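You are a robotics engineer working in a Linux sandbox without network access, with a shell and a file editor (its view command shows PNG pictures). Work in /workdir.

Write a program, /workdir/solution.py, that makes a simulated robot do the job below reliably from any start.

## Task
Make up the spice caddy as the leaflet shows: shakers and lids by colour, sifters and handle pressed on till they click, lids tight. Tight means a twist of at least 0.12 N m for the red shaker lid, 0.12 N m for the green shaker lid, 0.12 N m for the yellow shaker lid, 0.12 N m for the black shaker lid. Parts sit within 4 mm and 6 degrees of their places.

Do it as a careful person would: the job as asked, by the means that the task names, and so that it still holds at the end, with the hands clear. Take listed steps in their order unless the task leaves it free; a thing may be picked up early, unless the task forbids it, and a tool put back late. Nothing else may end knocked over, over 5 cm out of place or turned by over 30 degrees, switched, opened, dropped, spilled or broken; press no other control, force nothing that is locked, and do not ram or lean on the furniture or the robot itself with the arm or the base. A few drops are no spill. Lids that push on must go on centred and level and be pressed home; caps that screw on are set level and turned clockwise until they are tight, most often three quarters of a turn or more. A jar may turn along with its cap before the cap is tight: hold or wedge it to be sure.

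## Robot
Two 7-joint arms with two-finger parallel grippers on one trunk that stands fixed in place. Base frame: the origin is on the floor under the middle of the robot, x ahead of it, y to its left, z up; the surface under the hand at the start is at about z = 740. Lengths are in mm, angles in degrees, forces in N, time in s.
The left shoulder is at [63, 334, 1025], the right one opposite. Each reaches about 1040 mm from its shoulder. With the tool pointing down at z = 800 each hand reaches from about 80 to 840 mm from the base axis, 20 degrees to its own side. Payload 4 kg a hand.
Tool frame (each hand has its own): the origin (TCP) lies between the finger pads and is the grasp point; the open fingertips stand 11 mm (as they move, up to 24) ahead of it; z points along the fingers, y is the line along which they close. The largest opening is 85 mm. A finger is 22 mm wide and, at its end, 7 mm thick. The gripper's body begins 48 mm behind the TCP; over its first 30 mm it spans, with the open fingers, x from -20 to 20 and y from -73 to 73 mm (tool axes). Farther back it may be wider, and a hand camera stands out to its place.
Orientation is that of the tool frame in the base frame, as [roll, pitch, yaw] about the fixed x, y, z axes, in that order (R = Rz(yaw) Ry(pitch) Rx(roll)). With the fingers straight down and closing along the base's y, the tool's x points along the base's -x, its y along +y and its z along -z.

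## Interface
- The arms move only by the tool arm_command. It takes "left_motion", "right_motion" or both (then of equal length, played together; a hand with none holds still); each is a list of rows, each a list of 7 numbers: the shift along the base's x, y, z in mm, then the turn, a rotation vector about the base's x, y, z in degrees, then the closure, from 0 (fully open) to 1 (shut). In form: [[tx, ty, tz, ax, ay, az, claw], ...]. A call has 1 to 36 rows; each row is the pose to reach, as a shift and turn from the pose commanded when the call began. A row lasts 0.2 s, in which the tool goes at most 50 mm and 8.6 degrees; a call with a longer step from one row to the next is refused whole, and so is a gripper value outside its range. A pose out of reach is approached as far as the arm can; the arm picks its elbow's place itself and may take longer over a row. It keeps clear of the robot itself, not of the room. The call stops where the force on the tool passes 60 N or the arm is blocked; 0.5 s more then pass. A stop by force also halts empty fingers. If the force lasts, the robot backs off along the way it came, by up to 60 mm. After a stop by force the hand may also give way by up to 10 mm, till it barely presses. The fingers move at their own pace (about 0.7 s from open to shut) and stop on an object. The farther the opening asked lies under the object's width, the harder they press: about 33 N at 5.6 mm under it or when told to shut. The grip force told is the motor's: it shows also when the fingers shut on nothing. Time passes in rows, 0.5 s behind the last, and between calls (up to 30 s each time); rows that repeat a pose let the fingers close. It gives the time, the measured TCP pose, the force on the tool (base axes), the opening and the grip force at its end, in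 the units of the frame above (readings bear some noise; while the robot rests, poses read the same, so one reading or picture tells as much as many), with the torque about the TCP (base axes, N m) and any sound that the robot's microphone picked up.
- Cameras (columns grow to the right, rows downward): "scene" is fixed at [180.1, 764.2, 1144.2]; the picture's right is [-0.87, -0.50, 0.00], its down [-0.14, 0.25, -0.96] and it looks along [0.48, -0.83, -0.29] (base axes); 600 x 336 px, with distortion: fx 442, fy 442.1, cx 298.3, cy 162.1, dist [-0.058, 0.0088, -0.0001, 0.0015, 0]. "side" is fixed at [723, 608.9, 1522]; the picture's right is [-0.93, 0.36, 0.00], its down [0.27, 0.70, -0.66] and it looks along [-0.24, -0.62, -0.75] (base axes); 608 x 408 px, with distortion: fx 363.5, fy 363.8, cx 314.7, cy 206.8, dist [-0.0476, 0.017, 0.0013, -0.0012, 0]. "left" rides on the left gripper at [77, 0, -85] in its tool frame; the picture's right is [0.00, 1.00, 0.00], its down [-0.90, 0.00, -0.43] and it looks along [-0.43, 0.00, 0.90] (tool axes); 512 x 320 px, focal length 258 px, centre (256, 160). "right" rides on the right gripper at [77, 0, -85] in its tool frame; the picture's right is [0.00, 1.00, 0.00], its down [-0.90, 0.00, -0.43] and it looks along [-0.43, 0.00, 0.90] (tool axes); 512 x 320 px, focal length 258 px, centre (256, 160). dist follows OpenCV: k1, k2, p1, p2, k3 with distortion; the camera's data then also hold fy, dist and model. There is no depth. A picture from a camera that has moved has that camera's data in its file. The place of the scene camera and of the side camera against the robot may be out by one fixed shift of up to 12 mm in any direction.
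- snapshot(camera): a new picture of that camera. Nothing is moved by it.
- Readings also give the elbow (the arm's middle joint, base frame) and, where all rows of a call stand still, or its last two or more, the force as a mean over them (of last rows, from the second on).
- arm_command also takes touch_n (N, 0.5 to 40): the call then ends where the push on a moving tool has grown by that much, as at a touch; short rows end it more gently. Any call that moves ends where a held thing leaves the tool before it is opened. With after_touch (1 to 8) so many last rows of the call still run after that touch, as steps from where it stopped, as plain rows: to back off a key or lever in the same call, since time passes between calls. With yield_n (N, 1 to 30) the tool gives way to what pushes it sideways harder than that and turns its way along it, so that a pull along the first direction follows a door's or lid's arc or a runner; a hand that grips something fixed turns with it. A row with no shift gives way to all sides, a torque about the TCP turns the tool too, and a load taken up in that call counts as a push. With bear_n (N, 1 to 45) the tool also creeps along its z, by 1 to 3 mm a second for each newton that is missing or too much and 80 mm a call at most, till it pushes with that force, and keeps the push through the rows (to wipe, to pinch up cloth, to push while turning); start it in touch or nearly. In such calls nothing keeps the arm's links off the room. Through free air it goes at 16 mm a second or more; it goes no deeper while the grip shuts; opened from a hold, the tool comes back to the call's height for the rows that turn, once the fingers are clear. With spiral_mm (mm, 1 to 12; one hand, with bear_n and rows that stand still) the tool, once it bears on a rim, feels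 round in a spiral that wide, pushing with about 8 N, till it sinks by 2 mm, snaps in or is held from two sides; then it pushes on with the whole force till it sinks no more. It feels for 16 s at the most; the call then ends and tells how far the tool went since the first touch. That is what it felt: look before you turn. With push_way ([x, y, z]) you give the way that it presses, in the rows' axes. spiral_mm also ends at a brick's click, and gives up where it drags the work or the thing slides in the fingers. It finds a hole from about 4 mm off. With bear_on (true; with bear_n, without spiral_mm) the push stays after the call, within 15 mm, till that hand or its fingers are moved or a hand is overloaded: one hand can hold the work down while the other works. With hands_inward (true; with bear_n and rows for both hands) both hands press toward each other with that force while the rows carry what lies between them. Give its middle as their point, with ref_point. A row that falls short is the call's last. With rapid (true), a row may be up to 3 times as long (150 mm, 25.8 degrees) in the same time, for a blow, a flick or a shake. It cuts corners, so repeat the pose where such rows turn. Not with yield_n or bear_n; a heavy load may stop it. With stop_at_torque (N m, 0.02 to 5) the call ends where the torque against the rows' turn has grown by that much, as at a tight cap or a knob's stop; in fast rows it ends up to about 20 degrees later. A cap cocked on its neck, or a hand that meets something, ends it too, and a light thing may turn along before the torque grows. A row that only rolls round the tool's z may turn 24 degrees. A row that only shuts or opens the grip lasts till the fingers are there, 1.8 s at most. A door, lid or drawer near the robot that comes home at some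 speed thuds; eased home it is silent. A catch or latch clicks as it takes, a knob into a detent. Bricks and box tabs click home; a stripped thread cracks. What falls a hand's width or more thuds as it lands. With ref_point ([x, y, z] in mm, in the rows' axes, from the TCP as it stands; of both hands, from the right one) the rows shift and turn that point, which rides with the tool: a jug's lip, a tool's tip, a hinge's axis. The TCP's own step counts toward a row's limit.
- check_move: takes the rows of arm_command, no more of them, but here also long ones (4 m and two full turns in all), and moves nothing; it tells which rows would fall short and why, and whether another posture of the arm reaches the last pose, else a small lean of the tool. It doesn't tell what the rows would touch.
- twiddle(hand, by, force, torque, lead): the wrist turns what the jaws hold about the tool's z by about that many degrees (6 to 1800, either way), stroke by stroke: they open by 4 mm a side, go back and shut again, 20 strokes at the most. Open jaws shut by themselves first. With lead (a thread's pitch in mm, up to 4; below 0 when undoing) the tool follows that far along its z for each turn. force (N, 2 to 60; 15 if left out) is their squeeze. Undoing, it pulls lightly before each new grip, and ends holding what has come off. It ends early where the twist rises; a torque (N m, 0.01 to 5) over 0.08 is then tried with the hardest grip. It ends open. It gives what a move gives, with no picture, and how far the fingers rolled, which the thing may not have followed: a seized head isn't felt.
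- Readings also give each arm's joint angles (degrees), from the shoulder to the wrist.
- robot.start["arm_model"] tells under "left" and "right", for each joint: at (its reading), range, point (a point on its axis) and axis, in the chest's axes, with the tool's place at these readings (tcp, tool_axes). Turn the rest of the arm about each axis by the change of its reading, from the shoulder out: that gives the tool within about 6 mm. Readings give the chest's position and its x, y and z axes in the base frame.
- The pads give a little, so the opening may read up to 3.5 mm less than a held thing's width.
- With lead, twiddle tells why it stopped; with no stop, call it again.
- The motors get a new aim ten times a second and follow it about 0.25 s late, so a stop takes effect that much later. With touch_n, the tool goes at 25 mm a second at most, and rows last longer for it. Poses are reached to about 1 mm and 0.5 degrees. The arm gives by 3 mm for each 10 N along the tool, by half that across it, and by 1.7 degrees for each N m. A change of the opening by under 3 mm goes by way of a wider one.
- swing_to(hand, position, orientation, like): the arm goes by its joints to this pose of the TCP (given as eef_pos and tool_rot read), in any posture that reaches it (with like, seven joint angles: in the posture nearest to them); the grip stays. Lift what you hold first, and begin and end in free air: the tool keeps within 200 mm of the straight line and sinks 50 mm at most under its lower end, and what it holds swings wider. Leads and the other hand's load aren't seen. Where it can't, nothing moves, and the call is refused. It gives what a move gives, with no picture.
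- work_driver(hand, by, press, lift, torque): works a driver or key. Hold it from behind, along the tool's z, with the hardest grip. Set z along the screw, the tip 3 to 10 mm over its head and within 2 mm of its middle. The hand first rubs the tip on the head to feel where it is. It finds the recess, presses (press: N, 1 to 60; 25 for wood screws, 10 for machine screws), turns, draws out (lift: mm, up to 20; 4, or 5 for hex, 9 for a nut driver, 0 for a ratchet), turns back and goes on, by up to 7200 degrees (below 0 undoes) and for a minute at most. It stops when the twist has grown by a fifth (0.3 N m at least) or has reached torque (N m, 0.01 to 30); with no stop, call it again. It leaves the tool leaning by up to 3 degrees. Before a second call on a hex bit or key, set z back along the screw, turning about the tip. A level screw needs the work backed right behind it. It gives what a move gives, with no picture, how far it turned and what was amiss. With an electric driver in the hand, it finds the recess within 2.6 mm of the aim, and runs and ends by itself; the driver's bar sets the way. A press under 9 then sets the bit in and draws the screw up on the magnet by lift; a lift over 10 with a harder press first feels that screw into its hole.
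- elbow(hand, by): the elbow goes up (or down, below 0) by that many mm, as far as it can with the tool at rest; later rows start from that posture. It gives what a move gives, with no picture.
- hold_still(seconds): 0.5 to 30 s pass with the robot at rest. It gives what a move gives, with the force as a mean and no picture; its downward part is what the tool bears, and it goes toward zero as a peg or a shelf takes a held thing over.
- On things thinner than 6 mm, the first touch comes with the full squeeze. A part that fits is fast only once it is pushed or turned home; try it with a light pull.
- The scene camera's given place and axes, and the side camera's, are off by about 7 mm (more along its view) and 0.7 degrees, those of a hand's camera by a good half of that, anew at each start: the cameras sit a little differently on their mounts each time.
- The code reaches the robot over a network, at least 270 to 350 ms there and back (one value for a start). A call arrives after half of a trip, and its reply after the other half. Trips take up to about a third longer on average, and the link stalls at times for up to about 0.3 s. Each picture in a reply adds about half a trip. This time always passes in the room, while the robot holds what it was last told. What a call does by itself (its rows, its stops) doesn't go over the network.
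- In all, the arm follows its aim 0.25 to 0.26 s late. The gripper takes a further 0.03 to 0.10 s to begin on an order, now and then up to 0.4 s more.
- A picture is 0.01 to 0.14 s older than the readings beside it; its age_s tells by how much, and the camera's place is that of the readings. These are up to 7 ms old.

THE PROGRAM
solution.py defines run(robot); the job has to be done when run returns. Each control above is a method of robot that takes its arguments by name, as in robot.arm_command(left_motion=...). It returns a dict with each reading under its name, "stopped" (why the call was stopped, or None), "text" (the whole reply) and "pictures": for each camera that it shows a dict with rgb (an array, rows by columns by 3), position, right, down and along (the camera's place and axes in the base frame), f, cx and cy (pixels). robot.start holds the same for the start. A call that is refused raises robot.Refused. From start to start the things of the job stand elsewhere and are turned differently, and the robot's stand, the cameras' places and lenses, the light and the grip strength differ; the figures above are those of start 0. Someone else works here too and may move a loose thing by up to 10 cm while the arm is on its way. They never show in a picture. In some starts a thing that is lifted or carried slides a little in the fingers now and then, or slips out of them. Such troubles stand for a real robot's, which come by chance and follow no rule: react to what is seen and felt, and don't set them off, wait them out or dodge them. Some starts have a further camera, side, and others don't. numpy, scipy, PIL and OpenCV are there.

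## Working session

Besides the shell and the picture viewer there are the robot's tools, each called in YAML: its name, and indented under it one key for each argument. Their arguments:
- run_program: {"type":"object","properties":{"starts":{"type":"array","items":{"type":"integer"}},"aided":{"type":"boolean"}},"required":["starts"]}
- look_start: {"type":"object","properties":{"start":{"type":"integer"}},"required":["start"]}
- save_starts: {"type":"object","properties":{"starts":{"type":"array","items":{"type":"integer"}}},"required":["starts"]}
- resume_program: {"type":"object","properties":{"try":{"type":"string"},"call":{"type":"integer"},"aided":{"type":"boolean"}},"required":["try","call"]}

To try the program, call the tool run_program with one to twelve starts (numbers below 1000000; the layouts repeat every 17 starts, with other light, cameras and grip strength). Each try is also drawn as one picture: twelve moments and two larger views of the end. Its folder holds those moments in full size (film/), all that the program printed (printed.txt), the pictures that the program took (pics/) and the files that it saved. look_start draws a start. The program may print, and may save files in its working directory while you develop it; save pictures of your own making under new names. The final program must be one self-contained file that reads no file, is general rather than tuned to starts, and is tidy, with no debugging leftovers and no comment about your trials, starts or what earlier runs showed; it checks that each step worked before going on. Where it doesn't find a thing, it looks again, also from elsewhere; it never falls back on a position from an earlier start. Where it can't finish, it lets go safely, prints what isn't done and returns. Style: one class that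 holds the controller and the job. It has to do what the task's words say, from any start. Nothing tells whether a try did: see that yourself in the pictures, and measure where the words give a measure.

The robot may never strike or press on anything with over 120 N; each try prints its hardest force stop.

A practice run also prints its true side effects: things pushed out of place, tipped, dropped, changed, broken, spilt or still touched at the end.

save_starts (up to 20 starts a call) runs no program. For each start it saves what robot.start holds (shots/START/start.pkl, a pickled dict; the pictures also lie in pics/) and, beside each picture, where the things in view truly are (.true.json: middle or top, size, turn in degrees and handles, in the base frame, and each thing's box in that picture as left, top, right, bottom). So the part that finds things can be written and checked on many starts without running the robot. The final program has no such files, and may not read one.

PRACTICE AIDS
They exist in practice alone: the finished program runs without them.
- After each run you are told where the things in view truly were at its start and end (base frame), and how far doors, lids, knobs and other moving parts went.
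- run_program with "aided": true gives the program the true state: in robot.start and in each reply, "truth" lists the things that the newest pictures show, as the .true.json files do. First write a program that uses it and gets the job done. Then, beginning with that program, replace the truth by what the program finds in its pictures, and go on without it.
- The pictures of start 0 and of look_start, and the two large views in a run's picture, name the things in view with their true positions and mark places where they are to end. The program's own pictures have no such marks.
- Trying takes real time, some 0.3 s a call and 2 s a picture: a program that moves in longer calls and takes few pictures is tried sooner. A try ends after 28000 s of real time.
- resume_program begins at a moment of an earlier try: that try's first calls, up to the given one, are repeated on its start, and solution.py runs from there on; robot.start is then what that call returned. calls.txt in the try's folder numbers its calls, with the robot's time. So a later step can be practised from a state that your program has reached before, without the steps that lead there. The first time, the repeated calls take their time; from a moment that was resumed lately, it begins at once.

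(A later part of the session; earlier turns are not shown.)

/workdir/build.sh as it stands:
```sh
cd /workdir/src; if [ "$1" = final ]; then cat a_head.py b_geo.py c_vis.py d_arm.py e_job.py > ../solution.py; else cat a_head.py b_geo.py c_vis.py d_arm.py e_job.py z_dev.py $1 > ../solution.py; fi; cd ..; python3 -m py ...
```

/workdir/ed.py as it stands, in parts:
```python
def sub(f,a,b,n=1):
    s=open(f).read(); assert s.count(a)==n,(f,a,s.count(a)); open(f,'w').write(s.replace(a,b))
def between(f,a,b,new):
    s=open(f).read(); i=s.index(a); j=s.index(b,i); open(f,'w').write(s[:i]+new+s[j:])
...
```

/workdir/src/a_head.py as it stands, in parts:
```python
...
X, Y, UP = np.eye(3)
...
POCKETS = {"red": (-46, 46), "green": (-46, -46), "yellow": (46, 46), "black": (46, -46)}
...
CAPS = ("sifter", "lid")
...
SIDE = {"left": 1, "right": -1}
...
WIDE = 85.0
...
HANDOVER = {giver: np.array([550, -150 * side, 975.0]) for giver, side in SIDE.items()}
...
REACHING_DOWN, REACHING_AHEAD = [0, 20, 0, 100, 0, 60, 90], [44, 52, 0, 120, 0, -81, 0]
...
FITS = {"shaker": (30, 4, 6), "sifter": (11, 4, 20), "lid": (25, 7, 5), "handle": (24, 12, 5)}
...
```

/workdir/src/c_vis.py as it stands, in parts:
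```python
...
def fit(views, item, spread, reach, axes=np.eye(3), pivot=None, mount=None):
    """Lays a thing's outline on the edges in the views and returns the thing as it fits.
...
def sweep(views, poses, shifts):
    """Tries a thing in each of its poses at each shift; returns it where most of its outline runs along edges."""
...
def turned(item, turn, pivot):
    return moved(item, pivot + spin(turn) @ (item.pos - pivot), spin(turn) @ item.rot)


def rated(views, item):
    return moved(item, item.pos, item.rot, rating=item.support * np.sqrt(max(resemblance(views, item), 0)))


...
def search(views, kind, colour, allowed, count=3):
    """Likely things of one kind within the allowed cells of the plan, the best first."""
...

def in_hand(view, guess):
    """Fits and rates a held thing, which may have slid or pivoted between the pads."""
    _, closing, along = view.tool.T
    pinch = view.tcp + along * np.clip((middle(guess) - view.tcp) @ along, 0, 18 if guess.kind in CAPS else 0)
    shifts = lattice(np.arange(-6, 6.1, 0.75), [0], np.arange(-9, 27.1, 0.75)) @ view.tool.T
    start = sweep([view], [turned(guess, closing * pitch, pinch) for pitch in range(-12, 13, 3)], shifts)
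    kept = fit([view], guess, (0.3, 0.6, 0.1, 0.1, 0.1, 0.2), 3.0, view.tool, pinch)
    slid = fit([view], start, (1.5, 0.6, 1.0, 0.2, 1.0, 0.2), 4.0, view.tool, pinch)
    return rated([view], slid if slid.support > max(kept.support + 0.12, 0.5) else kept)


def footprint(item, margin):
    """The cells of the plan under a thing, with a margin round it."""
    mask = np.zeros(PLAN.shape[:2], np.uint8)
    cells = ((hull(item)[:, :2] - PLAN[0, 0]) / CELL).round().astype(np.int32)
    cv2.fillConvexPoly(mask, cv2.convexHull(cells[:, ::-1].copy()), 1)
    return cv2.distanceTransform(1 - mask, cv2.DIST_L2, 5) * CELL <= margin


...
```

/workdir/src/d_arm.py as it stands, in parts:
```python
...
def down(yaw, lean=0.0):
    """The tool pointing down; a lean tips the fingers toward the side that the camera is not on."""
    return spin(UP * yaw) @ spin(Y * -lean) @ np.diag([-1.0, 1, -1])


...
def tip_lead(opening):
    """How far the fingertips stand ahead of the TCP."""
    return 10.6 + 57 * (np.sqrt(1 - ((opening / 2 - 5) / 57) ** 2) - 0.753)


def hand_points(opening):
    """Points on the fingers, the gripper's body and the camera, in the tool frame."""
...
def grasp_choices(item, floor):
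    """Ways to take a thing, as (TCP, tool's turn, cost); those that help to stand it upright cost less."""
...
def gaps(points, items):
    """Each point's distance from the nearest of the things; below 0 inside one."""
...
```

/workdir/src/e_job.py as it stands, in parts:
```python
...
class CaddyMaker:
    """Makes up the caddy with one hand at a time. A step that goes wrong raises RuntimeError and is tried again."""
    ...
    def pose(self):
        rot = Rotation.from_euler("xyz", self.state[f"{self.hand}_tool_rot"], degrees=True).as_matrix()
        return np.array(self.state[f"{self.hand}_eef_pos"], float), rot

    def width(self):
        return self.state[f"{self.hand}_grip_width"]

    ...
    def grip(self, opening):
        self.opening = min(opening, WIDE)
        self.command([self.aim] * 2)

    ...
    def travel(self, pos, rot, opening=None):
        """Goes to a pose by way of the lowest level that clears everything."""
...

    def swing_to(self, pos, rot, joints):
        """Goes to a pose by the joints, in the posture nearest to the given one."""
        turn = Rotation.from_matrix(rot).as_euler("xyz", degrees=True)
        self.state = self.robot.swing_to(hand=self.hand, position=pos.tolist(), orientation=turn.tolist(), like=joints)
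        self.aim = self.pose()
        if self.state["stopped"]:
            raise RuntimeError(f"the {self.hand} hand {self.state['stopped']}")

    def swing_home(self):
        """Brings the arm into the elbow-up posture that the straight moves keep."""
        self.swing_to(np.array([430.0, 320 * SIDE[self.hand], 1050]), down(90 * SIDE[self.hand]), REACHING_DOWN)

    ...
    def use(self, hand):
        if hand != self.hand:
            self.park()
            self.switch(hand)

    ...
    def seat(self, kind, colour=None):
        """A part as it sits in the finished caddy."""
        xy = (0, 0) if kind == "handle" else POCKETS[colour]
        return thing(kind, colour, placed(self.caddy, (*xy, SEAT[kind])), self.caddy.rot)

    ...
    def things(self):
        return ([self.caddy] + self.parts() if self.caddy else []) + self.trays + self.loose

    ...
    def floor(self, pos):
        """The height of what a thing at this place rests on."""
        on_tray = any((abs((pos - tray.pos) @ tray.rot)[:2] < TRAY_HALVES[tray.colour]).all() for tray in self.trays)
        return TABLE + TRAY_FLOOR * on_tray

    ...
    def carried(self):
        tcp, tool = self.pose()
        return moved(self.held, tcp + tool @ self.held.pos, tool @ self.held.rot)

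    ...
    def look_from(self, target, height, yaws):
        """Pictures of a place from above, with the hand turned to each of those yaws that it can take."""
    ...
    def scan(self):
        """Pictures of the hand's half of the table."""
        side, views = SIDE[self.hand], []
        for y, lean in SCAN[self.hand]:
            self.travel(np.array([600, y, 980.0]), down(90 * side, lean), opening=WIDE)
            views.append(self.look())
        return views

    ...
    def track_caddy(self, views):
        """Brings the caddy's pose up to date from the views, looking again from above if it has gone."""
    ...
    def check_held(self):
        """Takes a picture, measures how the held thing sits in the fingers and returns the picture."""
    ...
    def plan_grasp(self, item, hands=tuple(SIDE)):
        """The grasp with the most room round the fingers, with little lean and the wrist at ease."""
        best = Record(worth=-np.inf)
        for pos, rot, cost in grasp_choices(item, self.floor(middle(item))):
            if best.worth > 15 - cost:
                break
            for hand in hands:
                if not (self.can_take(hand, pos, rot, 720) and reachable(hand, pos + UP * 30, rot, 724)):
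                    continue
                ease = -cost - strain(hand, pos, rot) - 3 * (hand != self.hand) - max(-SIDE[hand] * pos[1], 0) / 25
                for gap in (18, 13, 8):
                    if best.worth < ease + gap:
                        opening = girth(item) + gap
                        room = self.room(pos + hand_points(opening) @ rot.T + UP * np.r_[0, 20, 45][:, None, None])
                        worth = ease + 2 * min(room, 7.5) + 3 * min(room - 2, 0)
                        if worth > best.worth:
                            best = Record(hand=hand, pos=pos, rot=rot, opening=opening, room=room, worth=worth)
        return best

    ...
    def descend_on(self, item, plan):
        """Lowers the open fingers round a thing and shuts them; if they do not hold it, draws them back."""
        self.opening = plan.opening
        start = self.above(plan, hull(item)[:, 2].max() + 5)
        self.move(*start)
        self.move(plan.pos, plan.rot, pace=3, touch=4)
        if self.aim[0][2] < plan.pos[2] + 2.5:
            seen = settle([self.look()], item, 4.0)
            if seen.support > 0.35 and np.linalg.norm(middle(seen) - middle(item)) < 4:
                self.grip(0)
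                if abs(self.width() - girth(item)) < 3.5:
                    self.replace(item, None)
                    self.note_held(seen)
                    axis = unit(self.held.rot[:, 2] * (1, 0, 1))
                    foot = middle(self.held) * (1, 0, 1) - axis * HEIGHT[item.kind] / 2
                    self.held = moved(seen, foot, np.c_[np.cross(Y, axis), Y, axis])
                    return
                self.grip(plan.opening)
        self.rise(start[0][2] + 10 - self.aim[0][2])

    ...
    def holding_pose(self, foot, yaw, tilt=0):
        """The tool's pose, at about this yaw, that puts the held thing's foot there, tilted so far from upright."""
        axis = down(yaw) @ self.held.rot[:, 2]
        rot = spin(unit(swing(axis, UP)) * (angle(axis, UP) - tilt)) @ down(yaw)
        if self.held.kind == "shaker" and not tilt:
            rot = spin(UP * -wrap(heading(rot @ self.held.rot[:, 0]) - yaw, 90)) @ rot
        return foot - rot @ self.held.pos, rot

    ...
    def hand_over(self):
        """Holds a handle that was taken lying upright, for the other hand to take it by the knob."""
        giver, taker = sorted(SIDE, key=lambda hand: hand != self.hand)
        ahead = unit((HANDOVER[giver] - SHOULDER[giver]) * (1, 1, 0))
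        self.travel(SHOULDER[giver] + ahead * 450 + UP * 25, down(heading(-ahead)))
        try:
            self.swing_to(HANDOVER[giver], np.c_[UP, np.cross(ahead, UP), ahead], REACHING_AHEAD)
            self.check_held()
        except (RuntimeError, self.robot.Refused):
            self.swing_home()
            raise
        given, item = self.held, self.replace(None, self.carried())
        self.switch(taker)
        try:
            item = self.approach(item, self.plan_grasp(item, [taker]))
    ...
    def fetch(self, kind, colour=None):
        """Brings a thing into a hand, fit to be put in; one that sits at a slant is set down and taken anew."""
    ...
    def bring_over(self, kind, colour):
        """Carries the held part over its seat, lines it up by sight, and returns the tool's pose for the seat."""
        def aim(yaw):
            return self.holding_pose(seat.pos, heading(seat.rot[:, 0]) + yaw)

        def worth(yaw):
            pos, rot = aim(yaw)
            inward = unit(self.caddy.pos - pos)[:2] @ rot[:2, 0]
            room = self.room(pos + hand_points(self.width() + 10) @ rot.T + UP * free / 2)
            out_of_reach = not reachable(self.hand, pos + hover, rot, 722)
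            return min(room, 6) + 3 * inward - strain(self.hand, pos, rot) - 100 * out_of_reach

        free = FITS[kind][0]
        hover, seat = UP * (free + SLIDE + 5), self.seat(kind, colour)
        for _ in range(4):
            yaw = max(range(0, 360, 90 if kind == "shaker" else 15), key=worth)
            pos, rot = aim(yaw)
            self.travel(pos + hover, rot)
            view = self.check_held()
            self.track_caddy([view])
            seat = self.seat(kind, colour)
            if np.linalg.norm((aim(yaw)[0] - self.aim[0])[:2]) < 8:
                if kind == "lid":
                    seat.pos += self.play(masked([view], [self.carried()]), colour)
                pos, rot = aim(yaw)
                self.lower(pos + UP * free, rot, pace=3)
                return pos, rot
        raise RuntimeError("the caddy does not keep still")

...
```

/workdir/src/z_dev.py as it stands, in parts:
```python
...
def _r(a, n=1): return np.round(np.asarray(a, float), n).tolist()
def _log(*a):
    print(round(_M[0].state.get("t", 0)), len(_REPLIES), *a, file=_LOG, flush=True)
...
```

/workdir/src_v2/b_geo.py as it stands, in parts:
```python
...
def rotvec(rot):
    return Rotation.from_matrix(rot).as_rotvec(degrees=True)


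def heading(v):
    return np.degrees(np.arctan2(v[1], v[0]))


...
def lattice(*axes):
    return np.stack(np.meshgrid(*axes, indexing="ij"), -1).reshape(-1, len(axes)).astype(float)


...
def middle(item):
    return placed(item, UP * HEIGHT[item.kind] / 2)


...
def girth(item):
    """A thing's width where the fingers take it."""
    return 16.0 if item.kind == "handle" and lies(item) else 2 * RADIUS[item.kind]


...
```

```bash
cd /workdir && ls runs | tr '\n' ' '; echo; grep -l "left the tool" runs/*/log.txt runs/*/printed.txt runs/*/calls.txt 2>/dev/null | tr '\n' ' '; echo; sed -n 148,175p runs/009_start50/log.txt | sed -e 's/, /,/g' | cut -c1-170; echo ...; sed -n 410,432p runs/009_start50/log.txt | sed -e 's/, /,/g' | cut -c1-170
```

```text
002_start2 003_start10 004_start15 005_start15 006_start17 006_start21 006_start24 007_start18 007_start19 007_start20 007_start22 007_start25 007_start26 007_start28 007_start30 007_start32 007_start33 008_start11 008_start15 008_start6 009_start34 009_start36 009_start37 009_start38 009_start39 009_start42 009_start44 009_start47 009_start49 009_start50 010_start36 010_start37 010_start38 010_start47 010_start50 011_start52 011_start53 011_start54 011_start55 011_start57 011_start58 011_start60 011_start62 011_start63 011_start64 011_start65 011_start67 012_start68 012_start69 012_start70 012_start71 012_start72 012_start73 012_start76 012_start77 012_start78 012_start81 012_start83 012_start84 
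runs/008_start6/log.txt runs/009_start50/log.txt runs/008_start6/printed.txt runs/009_start50/printed.txt 
  341 131 arm_c l [546.3,301.6,805.4] [-180.0,0.0,1.0] F [-0.0,-0.0,0.0] w 64.3 {'touch_n': 4}
341 132 settle shaker yellow [546.7,301.7,744.0] z[0.0,-0.0,1.0] y1.4 s0.67 r0.38 ERR[-0.3,-0.3,-0.0] tilt 0/0 d [-0.0,-0.3,-0.0] 0.9
  343 133 arm_c l [546.4,301.6,805.6] [-180.0,0.0,1.0] F [-1.0,1.0,2.0] w 46.2 
343 133 plan shaker [546.8,302.0,804.8] yaw -179 lean 0 open 64.0 room 9.0 worth 15.0 True
  346 134 arm_c l [547.7,302.0,832.9] [-180.0,-0.0,1.0] F [-0.0,0.0,-1.0] w 46.2 
346 135 in_hand shaker yellow [547.6,302.0,771.0] z[0.006,-0.002,1.0] y-179.4 s0.82 r0.42 ERR[-0.2,-0.1,0.0] tilt 0/0 tool [-0.3,0.1,61.9] d [-0.6,0.1,0.2] [0.0,-0.5,-0.0
  349 136 arm_c l [546.6,302.0,913.7] [-180.0,-0.0,1.0] F [-0.0,0.0,-1.0] w 0.0  stopped in row 7 (left hand): the held thing left the tool; the commanded pose is now the
349 136 !! the left hand stopped in row 7 (left hand): the held thing left the tool; the commanded pose is now the measur
349 136 == find_again shaker yellow
  351 137 arm_c l [547.3,304.2,950.5] [-180.0,-0.0,1.0] F [-1.0,0.0,-0.0] w 0.0 
  355 138 arm_c l [547.4,301.2,949.7] [-180.0,-0.0,-110.0] F [-0.0,-0.0,0.0] w 85.3 
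  359 140 arm_c l [546.5,301.3,949.3] [180.0,-0.0,-50.0] F [-0.0,0.0,-0.0] w 85.3 
359 141 refound shaker yellow [549.1,296.5,744.0] z[-0.0,-0.0,1.0] y2.4 s0.69 r0.60 ERR[0.1,0.5,0.0] tilt 0/0
359 141 == fit_shaker yellow
  365 142 arm_c l [548.6,296.6,949.0] [180.0,0.0,2.0] F [-0.0,1.0,-1.0] w 64.5 
  367 143 arm_c l [548.0,296.5,891.7] [-180.0,-0.0,2.0] F [-0.0,-0.0,1.0] w 64.5 
  370 144 arm_c l [550.2,295.8,863.6] [-180.0,-0.0,2.0] F [-1.0,0.0,0.0] w 64.5 {'touch_n': 6}
370 145 settle shaker yellow [549.2,296.3,744.0] z[-0.0,-0.0,1.0] y1.5 s0.81 r0.50 ERR[0.2,0.3,-0.0] tilt 0/0 d [0.2,-0.2,-0.0] -0.9
  372 146 arm_c l [549.3,296.2,853.6] [-180.0,-0.0,1.0] F [1.0,1.0,-0.0] w 64.5 
  377 147 arm_c l [548.6,296.2,804.9] [-180.0,-0.0,1.0] F [-0.0,0.0,0.0] w 64.5 {'touch_n': 4}
377 148 settle shaker yellow [549.0,296.2,744.0] z[0.0,-0.0,1.0] y1.5 s0.70 r0.39 ERR[-0.0,0.2,-0.0] tilt 0/0 d [-0.3,-0.1,-0.0] -0.0
  380 149 arm_c l [548.7,296.2,805.1] [-180.0,-0.0,1.0] F [-0.0,0.0,-0.0] w 46.5 
380 149 plan shaker [549.2,296.3,804.8] yaw -178 lean 0 open 64.0 room 9.0 worth 15.0 True
  382 150 arm_c l [548.2,297.1,832.8] [-180.0,-0.0,1.0] F [0.0,0.0,-2.0] w 46.5 
382 151 in_hand shaker yellow [548.2,297.0,771.5] z[0.005,-0.001,1.0] y-178.7 s0.72 r0.37 ERR[-0.6,0.0,0.5] tilt 0/0 tool [-0.1,0.1,61.3] d [-0.3,0.1,0.2] [0.0,-0.3,-0.0]
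  385 152 arm_c l [549.8,295.6,912.6] [-180.0,-0.0,1.0] F [-0.0,0.0,-2.0] w 46.5 
  388 153 arm_c l [453.3,41.1,912.8] [-180.0,-0.0,49.0] F [-1.0,0.0,-1.0] w 45.9 
  390 154 arm_c l [453.3,42.5,873.5] [180.0,-0.0,49.0] F [-1.0,0.0,-1.0] w 45.9 
...
  954 340 arm_c r [573.9,-354.8,806.6] [-180.0,0.0,-65.0] F [-1.0,-0.0,-0.0] w 29.1 
  958 341 arm_c r [572.9,-354.7,778.4] [-180.0,0.0,-65.0] F [0.0,-0.0,0.0] w 29.1 {'touch_n': 4}
958 342 settle handle None [536.9,-278.8,770.1] z[0.416,-0.903,-0.11] y117.6 s0.82 r0.60 ERR[0.0,-0.2,0.2] tilt 96/97 d [-0.0,0.3,0.2] -0.2
  960 343 arm_c r [573.2,-354.6,778.8] [180.0,-0.0,-65.0] F [0.0,1.0,-0.0] w 15.5 
960 343 plan handle [572.5,-355.6,778.0] yaw -245 lean 0 open 29.0 room 2.0 worth -21.5 True
  962 344 arm_c r [571.7,-355.0,804.9] [180.0,-0.0,-65.0] F [-1.0,-1.0,-1.0] w 15.5 
962 345 in_hand handle None [536.2,-278.8,795.9] z[0.417,-0.904,-0.099] y-63.1 s0.67 r0.45 ERR[-0.5,0.7,0.7] tilt 96/96 tool [-84.1,0.2,8.9] d [0.0,0.2,0.3] [-0.0,0.6,0.0
962 345 == set_down
  970 346 arm_c r [383.7,-250.3,806.2] [-180.0,-6.0,-60.0] F [0.0,1.0,0.0] w 0.0  stopped in row 10 (right hand): the held thing left the tool; the commanded pose is now 
970 346 !! the right hand stopped in row 10 (right hand): the held thing left the tool; the commanded pose is now the mea
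970 346 == find_again handle
  972 347 arm_c r [384.0,-250.1,950.5] [-180.0,-6.0,-60.0] F [0.0,-1.0,-0.0] w 0.0 
  978 348 arm_c r [377.5,-241.8,950.4] [-180.0,0.0,110.0] F [0.0,0.0,0.0] w 85.4 
  982 350 arm_c r [378.9,-241.3,951.1] [-180.0,-0.0,50.0] F [0.0,0.0,-1.0] w 85.4 
982 351 refound handle None [377.2,-190.9,747.6] z[0.481,-0.872,0.094] y-63.8 s0.62 r0.40 ERR[5.1,2.9,1.5] tilt 85/88
982 351 == fit_handle
  988 352 arm_c r [420.6,-269.5,949.7] [180.0,-32.0,119.0] F [-0.0,-0.0,-0.0] w 34.4 
  990 353 arm_c r [418.8,-268.7,840.7] [-180.0,-32.0,119.0] F [1.0,-0.0,1.0] w 34.4 
  993 354 arm_c r [419.6,-269.0,814.2] [-180.0,-32.0,119.0] F [-0.0,-1.0,0.0] w 34.4 {'touch_n': 6}
993 355 settle handle None [371.6,-194.3,747.6] z[0.533,-0.841,0.096] y-60.4 s0.38 r0.27 ERR[3.2,1.8,1.6] tilt 84/88 d [-5.6,-3.4,-0.0] 3.5
993 355 == find_again handle
  996 356 arm_c r [420.4,-269.7,951.5] [-180.0,-32.0,119.0] F [0.0,1.0,-0.0] w 34.4 
  999 357 arm_c r [412.5,-254.5,949.9] [-180.0,0.0,110.0] F [1.0,-0.0,0.0] w 85.0 
```

```bash
cd /workdir && cat ih.py; python3 ih.py 012 | cut -c1-200 | head -50
```

```text
import re,glob,ast,sys,numpy as np,collections
S=collections.defaultdict(list)
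for f in sorted(glob.glob(f'runs/{sys.argv[1]}_*/log.txt')):
    for l in open(f):
        m=re.match(r'\d+ (\d+) (in_hand|settle) (\w+) (\w+) .* s(\S+) r\S+ (?:ERR(\[.*?\]) tilt (\d+)/(\d+))? ?(?:tool (\[.*?\]))? ?d (\[.*?\]) (.*)',l)
        if not m: continue
        e=np.array(ast.literal_eval(m[6] or '[0,0,0]')); d=np.array(ast.literal_eval(m[10])); s=float(m[5]); rot=np.abs(ast.literal_eval(m[11])).max()
        S[m[2],m[3]].append((s,np.hypot(*e[:2])))
        if abs(e).max()>2.5 or (m[2]=='in_hand' and (abs(d).max()>2 or rot>2.5)) or s<.5 or abs(int(m[7] or 0)-int(m[8] or 0))>3:
            print(f.split('/')[1][9:],m[1],m[2],m[3],m[4],'s',s,'err',e.tolist(),f'tilt {m[7]}/{m[8]}','d',d.tolist(),m[11])
for k,a in S.items(): a=np.array(a); print(k,len(a),'sup',np.percentile(a[:,0],[2,10,50]).round(2),'err',np.percentile(a[:,1],[50,90,98]).round(1))
68 180 in_hand sifter None s 1.0 err [0.6, 1.0, 1.7] tilt 3/0 d [1.1, -0.1, -1.4] [0.0, 2.6, 0.0]
68 194 in_hand sifter None s 0.95 err [1.4, 0.8, 1.4] tilt 3/0 d [1.2, 0.2, -1.5] [0.0, 2.6, 0.0]
68 198 in_hand sifter None s 0.93 err [-0.3, 0.0, -0.3] tilt 3/3 d [-1.2, 0.2, 1.8] [-0.0, -2.9, -0.0]
69 68 settle caddy None s 0.36 err [51.7, -3.4, -0.0] tilt 0/0 d [-1.4, -1.0, -0.0] 2.0
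69 212 in_hand sifter None s 0.91 err [0.0, 0.0, 1.0] tilt 0/0 d [0.0, 0.2, -8.9] [-0.0, 0.6, 0.0]
70 152 settle sifter None s 0.06 err [-14.3, 92.6, 0.5] tilt 0/0 d [5.0, 0.8, -0.0] 0.0
70 171 in_hand sifter None s 0.83 err [0.5, 0.1, 0.3] tilt 3/2 d [0.5, 0.0, -0.3] [0.0, 2.9, 0.0]
70 207 in_hand sifter None s 1.0 err [0.5, -0.2, -1.2] tilt 3/0 d [-1.1, 0.0, 1.5] [-0.0, -2.8, -0.0]
70 224 in_hand sifter None s 1.0 err [0.4, 0.3, -1.0] tilt 3/0 d [-0.8, -0.1, 1.1] [-0.0, -2.8, -0.0]
70 337 in_hand handle None s 0.45 err [1.2, -0.4, 1.9] tilt 0/2 d [0.0, 0.7, 0.0] [-0.1, -0.0, -0.0]
71 177 in_hand sifter None s 0.8 err [-1.0, -0.4, -0.7] tilt 3/0 d [-2.1, 0.2, 0.9] [0.0, -2.9, -0.0]
71 214 in_hand sifter None s 0.96 err [-0.9, 0.3, 1.2] tilt 3/1 d [0.6, -0.1, -0.9] [-0.0, -2.7, -0.0]
71 306 in_hand handle None s 0.7 err [-1.4, -0.2, -2.2] tilt 91/88 d [-2.8, 0.0, -2.4] [-0.0, -5.2, 0.0]
71 310 in_hand handle None s 0.85 err [-0.9, 0.1, 0.4] tilt 2/2 d [1.8, -0.3, 1.1] [0.0, 3.1, 0.0]
71 325 in_hand handle None s 0.46 err [0.1, -0.2, 1.0] tilt 0/1 d [0.1, -0.3, 0.0] [0.0, 0.0, -0.0]
71 338 in_hand handle None s 0.86 err [-0.5, -0.9, 0.7] tilt 0/0 d [-0.7, 0.0, -3.4] [0.0, -0.1, -0.0]
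72 101 settle shaker green s 0.01 err [29.2, -68.8, 0.0] tilt 0/0 d [4.5, 4.9, 0.0] -40.0
72 174 in_hand sifter None s 0.83 err [-1.1, 0.1, -0.9] tilt 0/0 d [-1.1, 0.1, 3.2] [0.0, 0.1, -0.0]
72 208 in_hand sifter None s 0.92 err [0.6, -0.8, -1.9] tilt 3/0 d [-1.0, -0.3, 1.4] [-0.0, -2.7, 0.0]
72 222 in_hand sifter None s 0.9 err [-0.3, 0.9, -0.8] tilt 3/0 d [-1.8, 0.3, 1.4] [0.0, -2.8, -0.0]
72 315 in_hand handle None s 0.72 err [1.4, -0.4, 0.5] tilt 101/99 d [1.4, -0.0, -2.7] [0.0, -2.9, -0.0]
73 179 in_hand sifter None s 0.96 err [0.8, -1.1, -1.1] tilt 3/0 d [-0.9, -0.1, 1.2] [-0.0, -2.6, -0.0]
73 182 in_hand sifter None s 1.0 err [0.4, -0.6, -0.4] tilt 4/3 d [0.4, -0.0, -1.2] [0.0, -3.3, 0.0]
76 161 in_hand sifter None s 0.97 err [0.8, 0.5, -1.2] tilt 3/0 d [-1.2, -0.2, 1.4] [0.0, -2.7, 0.0]
76 183 in_hand sifter None s 0.94 err [0.3, 0.9, 2.2] tilt 3/1 d [1.3, 0.2, -1.7] [0.0, 2.6, -0.0]
77 200 in_hand sifter None s 0.83 err [1.0, 1.0, 2.9] tilt 3/0 d [2.0, -0.0, -2.5] [0.0, 2.7, -0.0]
77 203 in_hand sifter None s 0.9 err [-0.7, 0.3, 0.1] tilt 3/3 d [-1.7, -0.1, 1.7] [-0.0, 3.0, 0.0]
77 236 in_hand sifter None s 0.9 err [-0.3, -0.8, -0.7] tilt 3/0 d [-0.2, -0.3, 0.2] [-0.0, -2.8, 0.0]
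78 93 in_hand shaker red s 0.81 err [-0.5, -0.1, 0.2] tilt 0/0 d [0.1, 0.1, 4.5] [0.0, -0.2, 0.0]
78 109 in_hand shaker green s 0.84 err [0.8, -0.5, 0.6] tilt 0/0 d [0.3, 0.1, 2.8] [0.0, -0.5, -0.0]
78 145 in_hand shaker black s 0.85 err [-0.4, -0.3, -0.4] tilt 0/0 d [-0.1, 0.0, 4.4] [0.0, -0.3, 0.0]
78 226 settle sifter None s 0.37 err [3.7, -1.6, 0.5] tilt 0/0 d [3.2, 7.4, 0.0] -0.0
78 244 in_hand sifter None s 0.97 err [-0.6, -0.7, -1.2] tilt 2/0 d [-1.1, -0.2, 0.9] [0.0, -2.8, 0.0]
81 313 in_hand handle None s 0.72 err [-1.0, -0.2, -0.2] tilt 8/6 d [0.1, -0.0, -7.3] [-0.0, -5.6, 0.0]
83 162 in_hand sifter None s 0.85 err [-0.8, -0.2, -0.6] tilt 3/0 d [-0.6, -0.0, 0.2] [0.0, -2.7, 0.0]
83 165 in_hand sifter None s 0.89 err [-0.4, -0.2, -1.2] tilt 3/3 d [-0.5, -0.0, 0.9] [-0.0, 2.8, -0.0]
83 173 settle sifter None s 0.04 err [-16.9, 48.8, 0.5] tilt 0/0 d [-5.2, -6.7, -0.0] -0.0
84 180 in_hand sifter None s 0.8 err [-0.1, -0.9, -0.7] tilt 3/0 d [-1.2, 0.1, 1.1] [-0.0, -2.6, 0.0]
84 186 in_hand sifter None s 0.97 err [-0.3, -0.0, -0.2] tilt 3/2 d [0.2, -0.1, -1.3] [0.0, -2.9, 0.0]
84 201 in_hand sifter None s 0.85 err [-0.9, -0.2, -0.9] tilt 3/0 d [-1.4, -0.1, 1.2] [-0.0, -2.6, 0.0]
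84 235 in_hand sifter None s 0.84 err [0.0, 1.5, -1.4] tilt 3/0 d [-1.3, 0.3, 1.6] [0.0, -2.7, -0.0]
84 239 in_hand sifter None s 0.93 err [-0.6, -0.5, -0.3] tilt 3/2 d [1.2, -0.1, -1.4] [-0.0, 3.1, -0.0]
84 329 settle handle None s 0.75 err [0.0, -1.2, 2.7] tilt 96/97 d [-0.3, -1.3, -0.6] 0.2
('settle', 'caddy') 204 sup [0.67 0.77 0.9 ] err [0.4 0.9 1.1]
('settle', 'shaker') 101 sup [0.57 0.67 0.81] err [0.5 0.9 1.9]
('in_hand', 'shaker') 100 sup [0.67 0.72 0.82] err [0.5 0.8 1. ]
('settle', 'sifter') 101 sup [0.37 0.66 0.86] err [0.5 0.8 4. ]
('in_hand', 'sifter') 116 sup [0.66 0.78 0.88] err [0.5 1.  1.5]
('settle', 'lid') 132 sup [0.59 0.63 0.77] err [0.4 0.8 0.9]
('in_hand', 'lid') 100 sup [0.7  0.73 0.86] err [0.6 1.1 1.3]
```

```bash
cd /workdir && cp -r src src_v3 && python3 - <<'E'
import re,glob,collections,numpy as np
W=collections.defaultdict(list); Rm=collections.defaultdict(list)
for f in glob.glob('runs/01[12]_*/log.txt'):
    L=open(f).read().split('\n')
    for i,l in enumerate(L):
        m=re.search(r'plan (\w+) .* room (\S+) worth (\S+) (\w+)',l)
        if m:
            Rm[m[1]].append(float(m[2]))
            if m[4]=='True': W[m[1]].append(float(re.search(r' w (\S+)',L[i-1])[1]))
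            else: print(f,l)
for k in W: print(k,len(W[k]),np.sort(W[k])[[0,1,-3,-2,-1]],'room',np.sort(Rm[k])[:6])
E
grep -B6 -A6 "!! .*left the tool" runs/008_start6/log.txt | sed -e 's/, /,/g' | cut -c1-150; cat ed.py
```

```text
runs/011_start67/log.txt 986 334 plan handle [552.5, -314.0, 779.4] yaw -244 lean 0 open 24.0 room 2.5 worth -1.1 False
shaker 102 [45.6 45.6 46.5 46.6 46.6] room [0.  0.8 1.4 6.7 6.9 8.2]
sifter 97 [37.3 37.3 38.6 38.7 40.3] room [4.6 5.6 5.9 6.  6.5 6.7]
lid 82 [46.1 46.2 47.  47.1 47.3] room [6.8 6.9 6.9 7.  7.  7. ]
handle 27 [15.4 15.5 29.8 29.8 30.1] room [-1.2  2.1  2.3  2.5  5.   7.4]
def sub(f,a,b,n=1):
    s=open(f).read(); assert s.count(a)==n,(f,a,s.count(a)); open(f,'w').write(s.replace(a,b))
def between(f,a,b,new):
    s=open(f).read(); i=s.index(a); j=s.index(b,i); open(f,'w').write(s[:i]+new+s[j:])
A,B,C,D,J,Z='src/a_head.py','src/b_geo.py','src/c_vis.py','src/d_arm.py','src/e_job.py','src/z_dev.py'
```

```bash
cd /workdir && python3 - <<'E'
from ed import *
sub(J,'''    def swing_to(self, pos, rot, joints):
        """Goes to a pose by the joints, in the posture nearest to the given one."""
        turn = Rotation.from_matrix(rot).as_euler("xyz", degrees=True)
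        self.state = self.robot.swing_to(hand=self.hand, position=pos.tolist(), orientation=turn.tolist(), like=joints)
''','''    def swing_to(self, pos, pitch, yaw, joints):
        """Goes to a pose by the joints, in the posture nearest to the given one."""
        self.state = self.robot.swing_to(hand=self.hand, position=list(pos), orientation=[180, pitch, yaw], like=joints)
''')
sub(J,'self.swing_to(np.array([430.0, 320 * SIDE[self.hand], 1050]), down(90 * SIDE[self.hand]), REACHING_DOWN)','self.swing_to((430, 320 * SIDE[self.hand], 1050), 0, -90 * SIDE[self.hand], REACHING_DOWN)')
sub(J,'self.swing_to(HANDOVER[giver], np.c_[UP, np.cross(ahead, UP), ahead], REACHING_AHEAD)','self.swing_to(HANDOVER[giver].tolist(), -90, float(heading(ahead)), REACHING_AHEAD)')
sub(J,'''        best = Record(worth=-np.inf)
        for pos, rot, cost in grasp_choices(item, self.floor(middle(item))):
            if best.worth > 15 - cost:
                break
''','''        best = Record(worth=-np.inf)
        others = [other for other in self.things() if other is not item]
        for pos, rot, cost in grasp_choices(item, self.floor(middle(item))):
            if best.worth > 15 - cost:
                break
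''')
sub(J,'''                        worth = ease + 2 * min(room, 7.5) + 3 * min(room - 2, 0)
''','''                        room = min(room, gaps(pos + hand_points(girth(item)) @ rot.T, others).min())
                        worth = ease + 2 * min(room, 7.5) + 3 * min(room - 2, 0)
''')
sub(J,'if abs(self.width() - girth(item)) < 3.5:','if -3.5 < self.width() - girth(item) < 1.6:')
sub(J,'''            view = self.check_held()
            self.track_caddy([view])
''','''            view = self.check_held()
            if kind in CAPS and tip_lead(self.width()) > self.held.pos[2] + home - 1:
                raise RuntimeError(f"the {kind} has slid too deep into the fingers")
            self.track_caddy([view])
''')
sub(J,'''        free = FITS[kind][0]
''','''        free, home, _ = FITS[kind]
''')
between(C,'def in_hand(view, guess):','def footprint','''def in_hand(view, guess):
    """Fits and rates a held thing; it is taken to have slid or pivoted between the pads only if that fits better."""
    _, closing, along = view.tool.T
    pinch = view.tcp + along * np.clip((middle(guess) - view.tcp) @ along, 0, 18 if guess.kind in CAPS else 0)
    shifts = lattice(np.arange(-6, 6.1, 0.75), [0], np.arange(-18, 27.1, 0.75)) @ view.tool.T
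    best = fit([view], guess, (0.3, 0.6, 0.1, 0.1, 0.1, 0.2), 3.0, view.tool, pinch)
    for pitches, give in (([0], 0.2), (range(-12, 13, 3), 1.0)):
        start = sweep([view], [turned(guess, closing * pitch, pinch) for pitch in pitches], shifts)
        found = fit([view], start, (1.5, 0.6, 1.0, 0.2, give, 0.2), 4.0, view.tool, pinch)
        best = found if found.support > max(best.support + 0.12, 0.5) else best
    return rated([view], best)


''')
E
cat t5.py; sh build.sh
```

```text
exec(open('dv.py').read())
def logged(run,word):
    out=[]
    for l in open(f'runs/{run}/log.txt'):
        m=re.match(r'(\d+) (\d+) (%s) (\w+) (\w+) (\[.*?\]) z(\[.*?\]) y(\S+) s(\S+) r(\S+)'%word,l)
        if m:
            z=unit(ast.literal_eval(m[7])); R=spin(swing(UP,z))@spin(UP*float(m[8]))
            t=thing(m[4],None if m[5]=='None' else m[5],ast.literal_eval(m[6]),R); t.support=float(m[9]); t.rating=float(m[10]); out.append((int(m[2]),t))
    return out
if __name__=='__main__':
    V,R=load_run('008_start15'); L=dict(logged('008_start15','settle')); L.update(logged('008_start15','in_hand'))
    ims=[]
    for n,k in ((96,96),(127,127),(163,163),(184,184)):
        v=V[n]; t=L[k]; eye=(v.pos-t.pos)@t.rot; q=round(heading(eye)/90); Rf=t.rot@spin(UP*90*q)
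        for depth in (23.2,20.9):
            g=np.stack(np.meshgrid(np.arange(-26,26,.125),np.arange(72,-6,-.125)),-1)
            P=t.pos+np.dstack([np.full(g.shape[:2],depth),g])@Rf.T
            im=sample(v.rgb,project(v,P),cv2.INTER_CUBIC); im=(255*(im/255.)**.6).astype(np.uint8)[...,::-1].copy()
            for z in range(0,71,5): cv2.line(im,(0,(72-z)*8),(12 if z%10 else 24,(72-z)*8),(255,255,0)); 
            for y in range(-25,26,5): cv2.line(im,((y+26)*8,0),((y+26)*8,12),(255,255,0))
            ims.append(im)
    sheet(ims[::2]+ims[1::2],4)
1507 solution.py
```

```bash
cd /workdir && cat > src/o_drop.py <<'E'
# practice only: lets held things fall at random moments
_RNG = [None]
def _dropping(s, poses, **options):
    if _RNG[0] is None: _RNG[0] = np.random.default_rng(int(abs(s.robot.start["left_eef_pos"][0]) * 1000 + abs(s.robot.start["right_eef_pos"][1]) * 10) + _OPT.get("seed", 0))
    far = np.linalg.norm(poses[-1][0] - s.aim[0])
    if s.held is not None and s.opening == 0 and s.width() > 8 and not options and s.held.kind in _OPT["kinds"] and _OPT["left"] > 0 and far > 35 and abs(s.aim[1][2, 2]) > .9 and _RNG[0].random() < _OPT["p"] * min(far, 150) / 150:
        _OPT["left"] -= 1
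        j = int(_RNG[0].integers(0, max(len(poses) - 3, 1))); start, facing = s.aim
        rows = [np.r_[pos - start, rotvec(rot @ facing.T), 1 if i < j else 1 - (s.width() + 12) / WIDE].tolist() for i, (pos, rot) in enumerate(poses[:j + 4])]
        s.robot.arm_command(**{f"{s.hand}_motion": rows})
        s.state = s.robot.arm_command(**{f"{s.hand}_motion": [[0, 0, 0, 0, 0, 0, 1]] * 5}); s.aim = s.pose()
        _log("DROPPED", s.held.kind, s.held.colour, _r(poses[j][0] + poses[j][1] @ s.held.pos))
        raise RuntimeError("the held thing left the tool")
    return _command(s, poses, **options)
_command = CaddyMaker.command; CaddyMaker.command = _dropping
E
cat > src/o_data.py <<'E'
_OPT.update(kinds=CAPS, left=0, p=0.45, skip=range(7, 17))
def _survey_drops(s):
    for kind in CAPS:
        for colour in POCKETS:
            _OPT["left"] = 1
            try:
                s.fetch(kind, colour if kind == "lid" else None)
                pos, rot = s.holding_pose(s.seat(kind, colour).pos + UP * 36, 90 * SIDE[s.hand])
                s.travel(pos, rot)
                _log("DROPPED over seat", kind); s.grip(s.width() + 12)
            except RuntimeError as e: print(e)
            _OPT["left"] = 0
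            if s.held is not None:
                fallen, s.held = s.carried(), None
                s.look_from(middle(fallen), 180, (70, 130))
                _log("TRUTH", [(u["name"], u["centre"], u["tilt"]) for u in _TRUTH[0] if u["name"].endswith(kind) and "centre" in u])
    for hand in SIDE: s.use(hand); s.scan()
_park = CaddyMaker.run
def _run(s):
    _park(s); _survey_drops(s)
CaddyMaker.run = _run
E
sh build.sh "o_drop.py o_data.py"
```

```text
1543 solution.py
```

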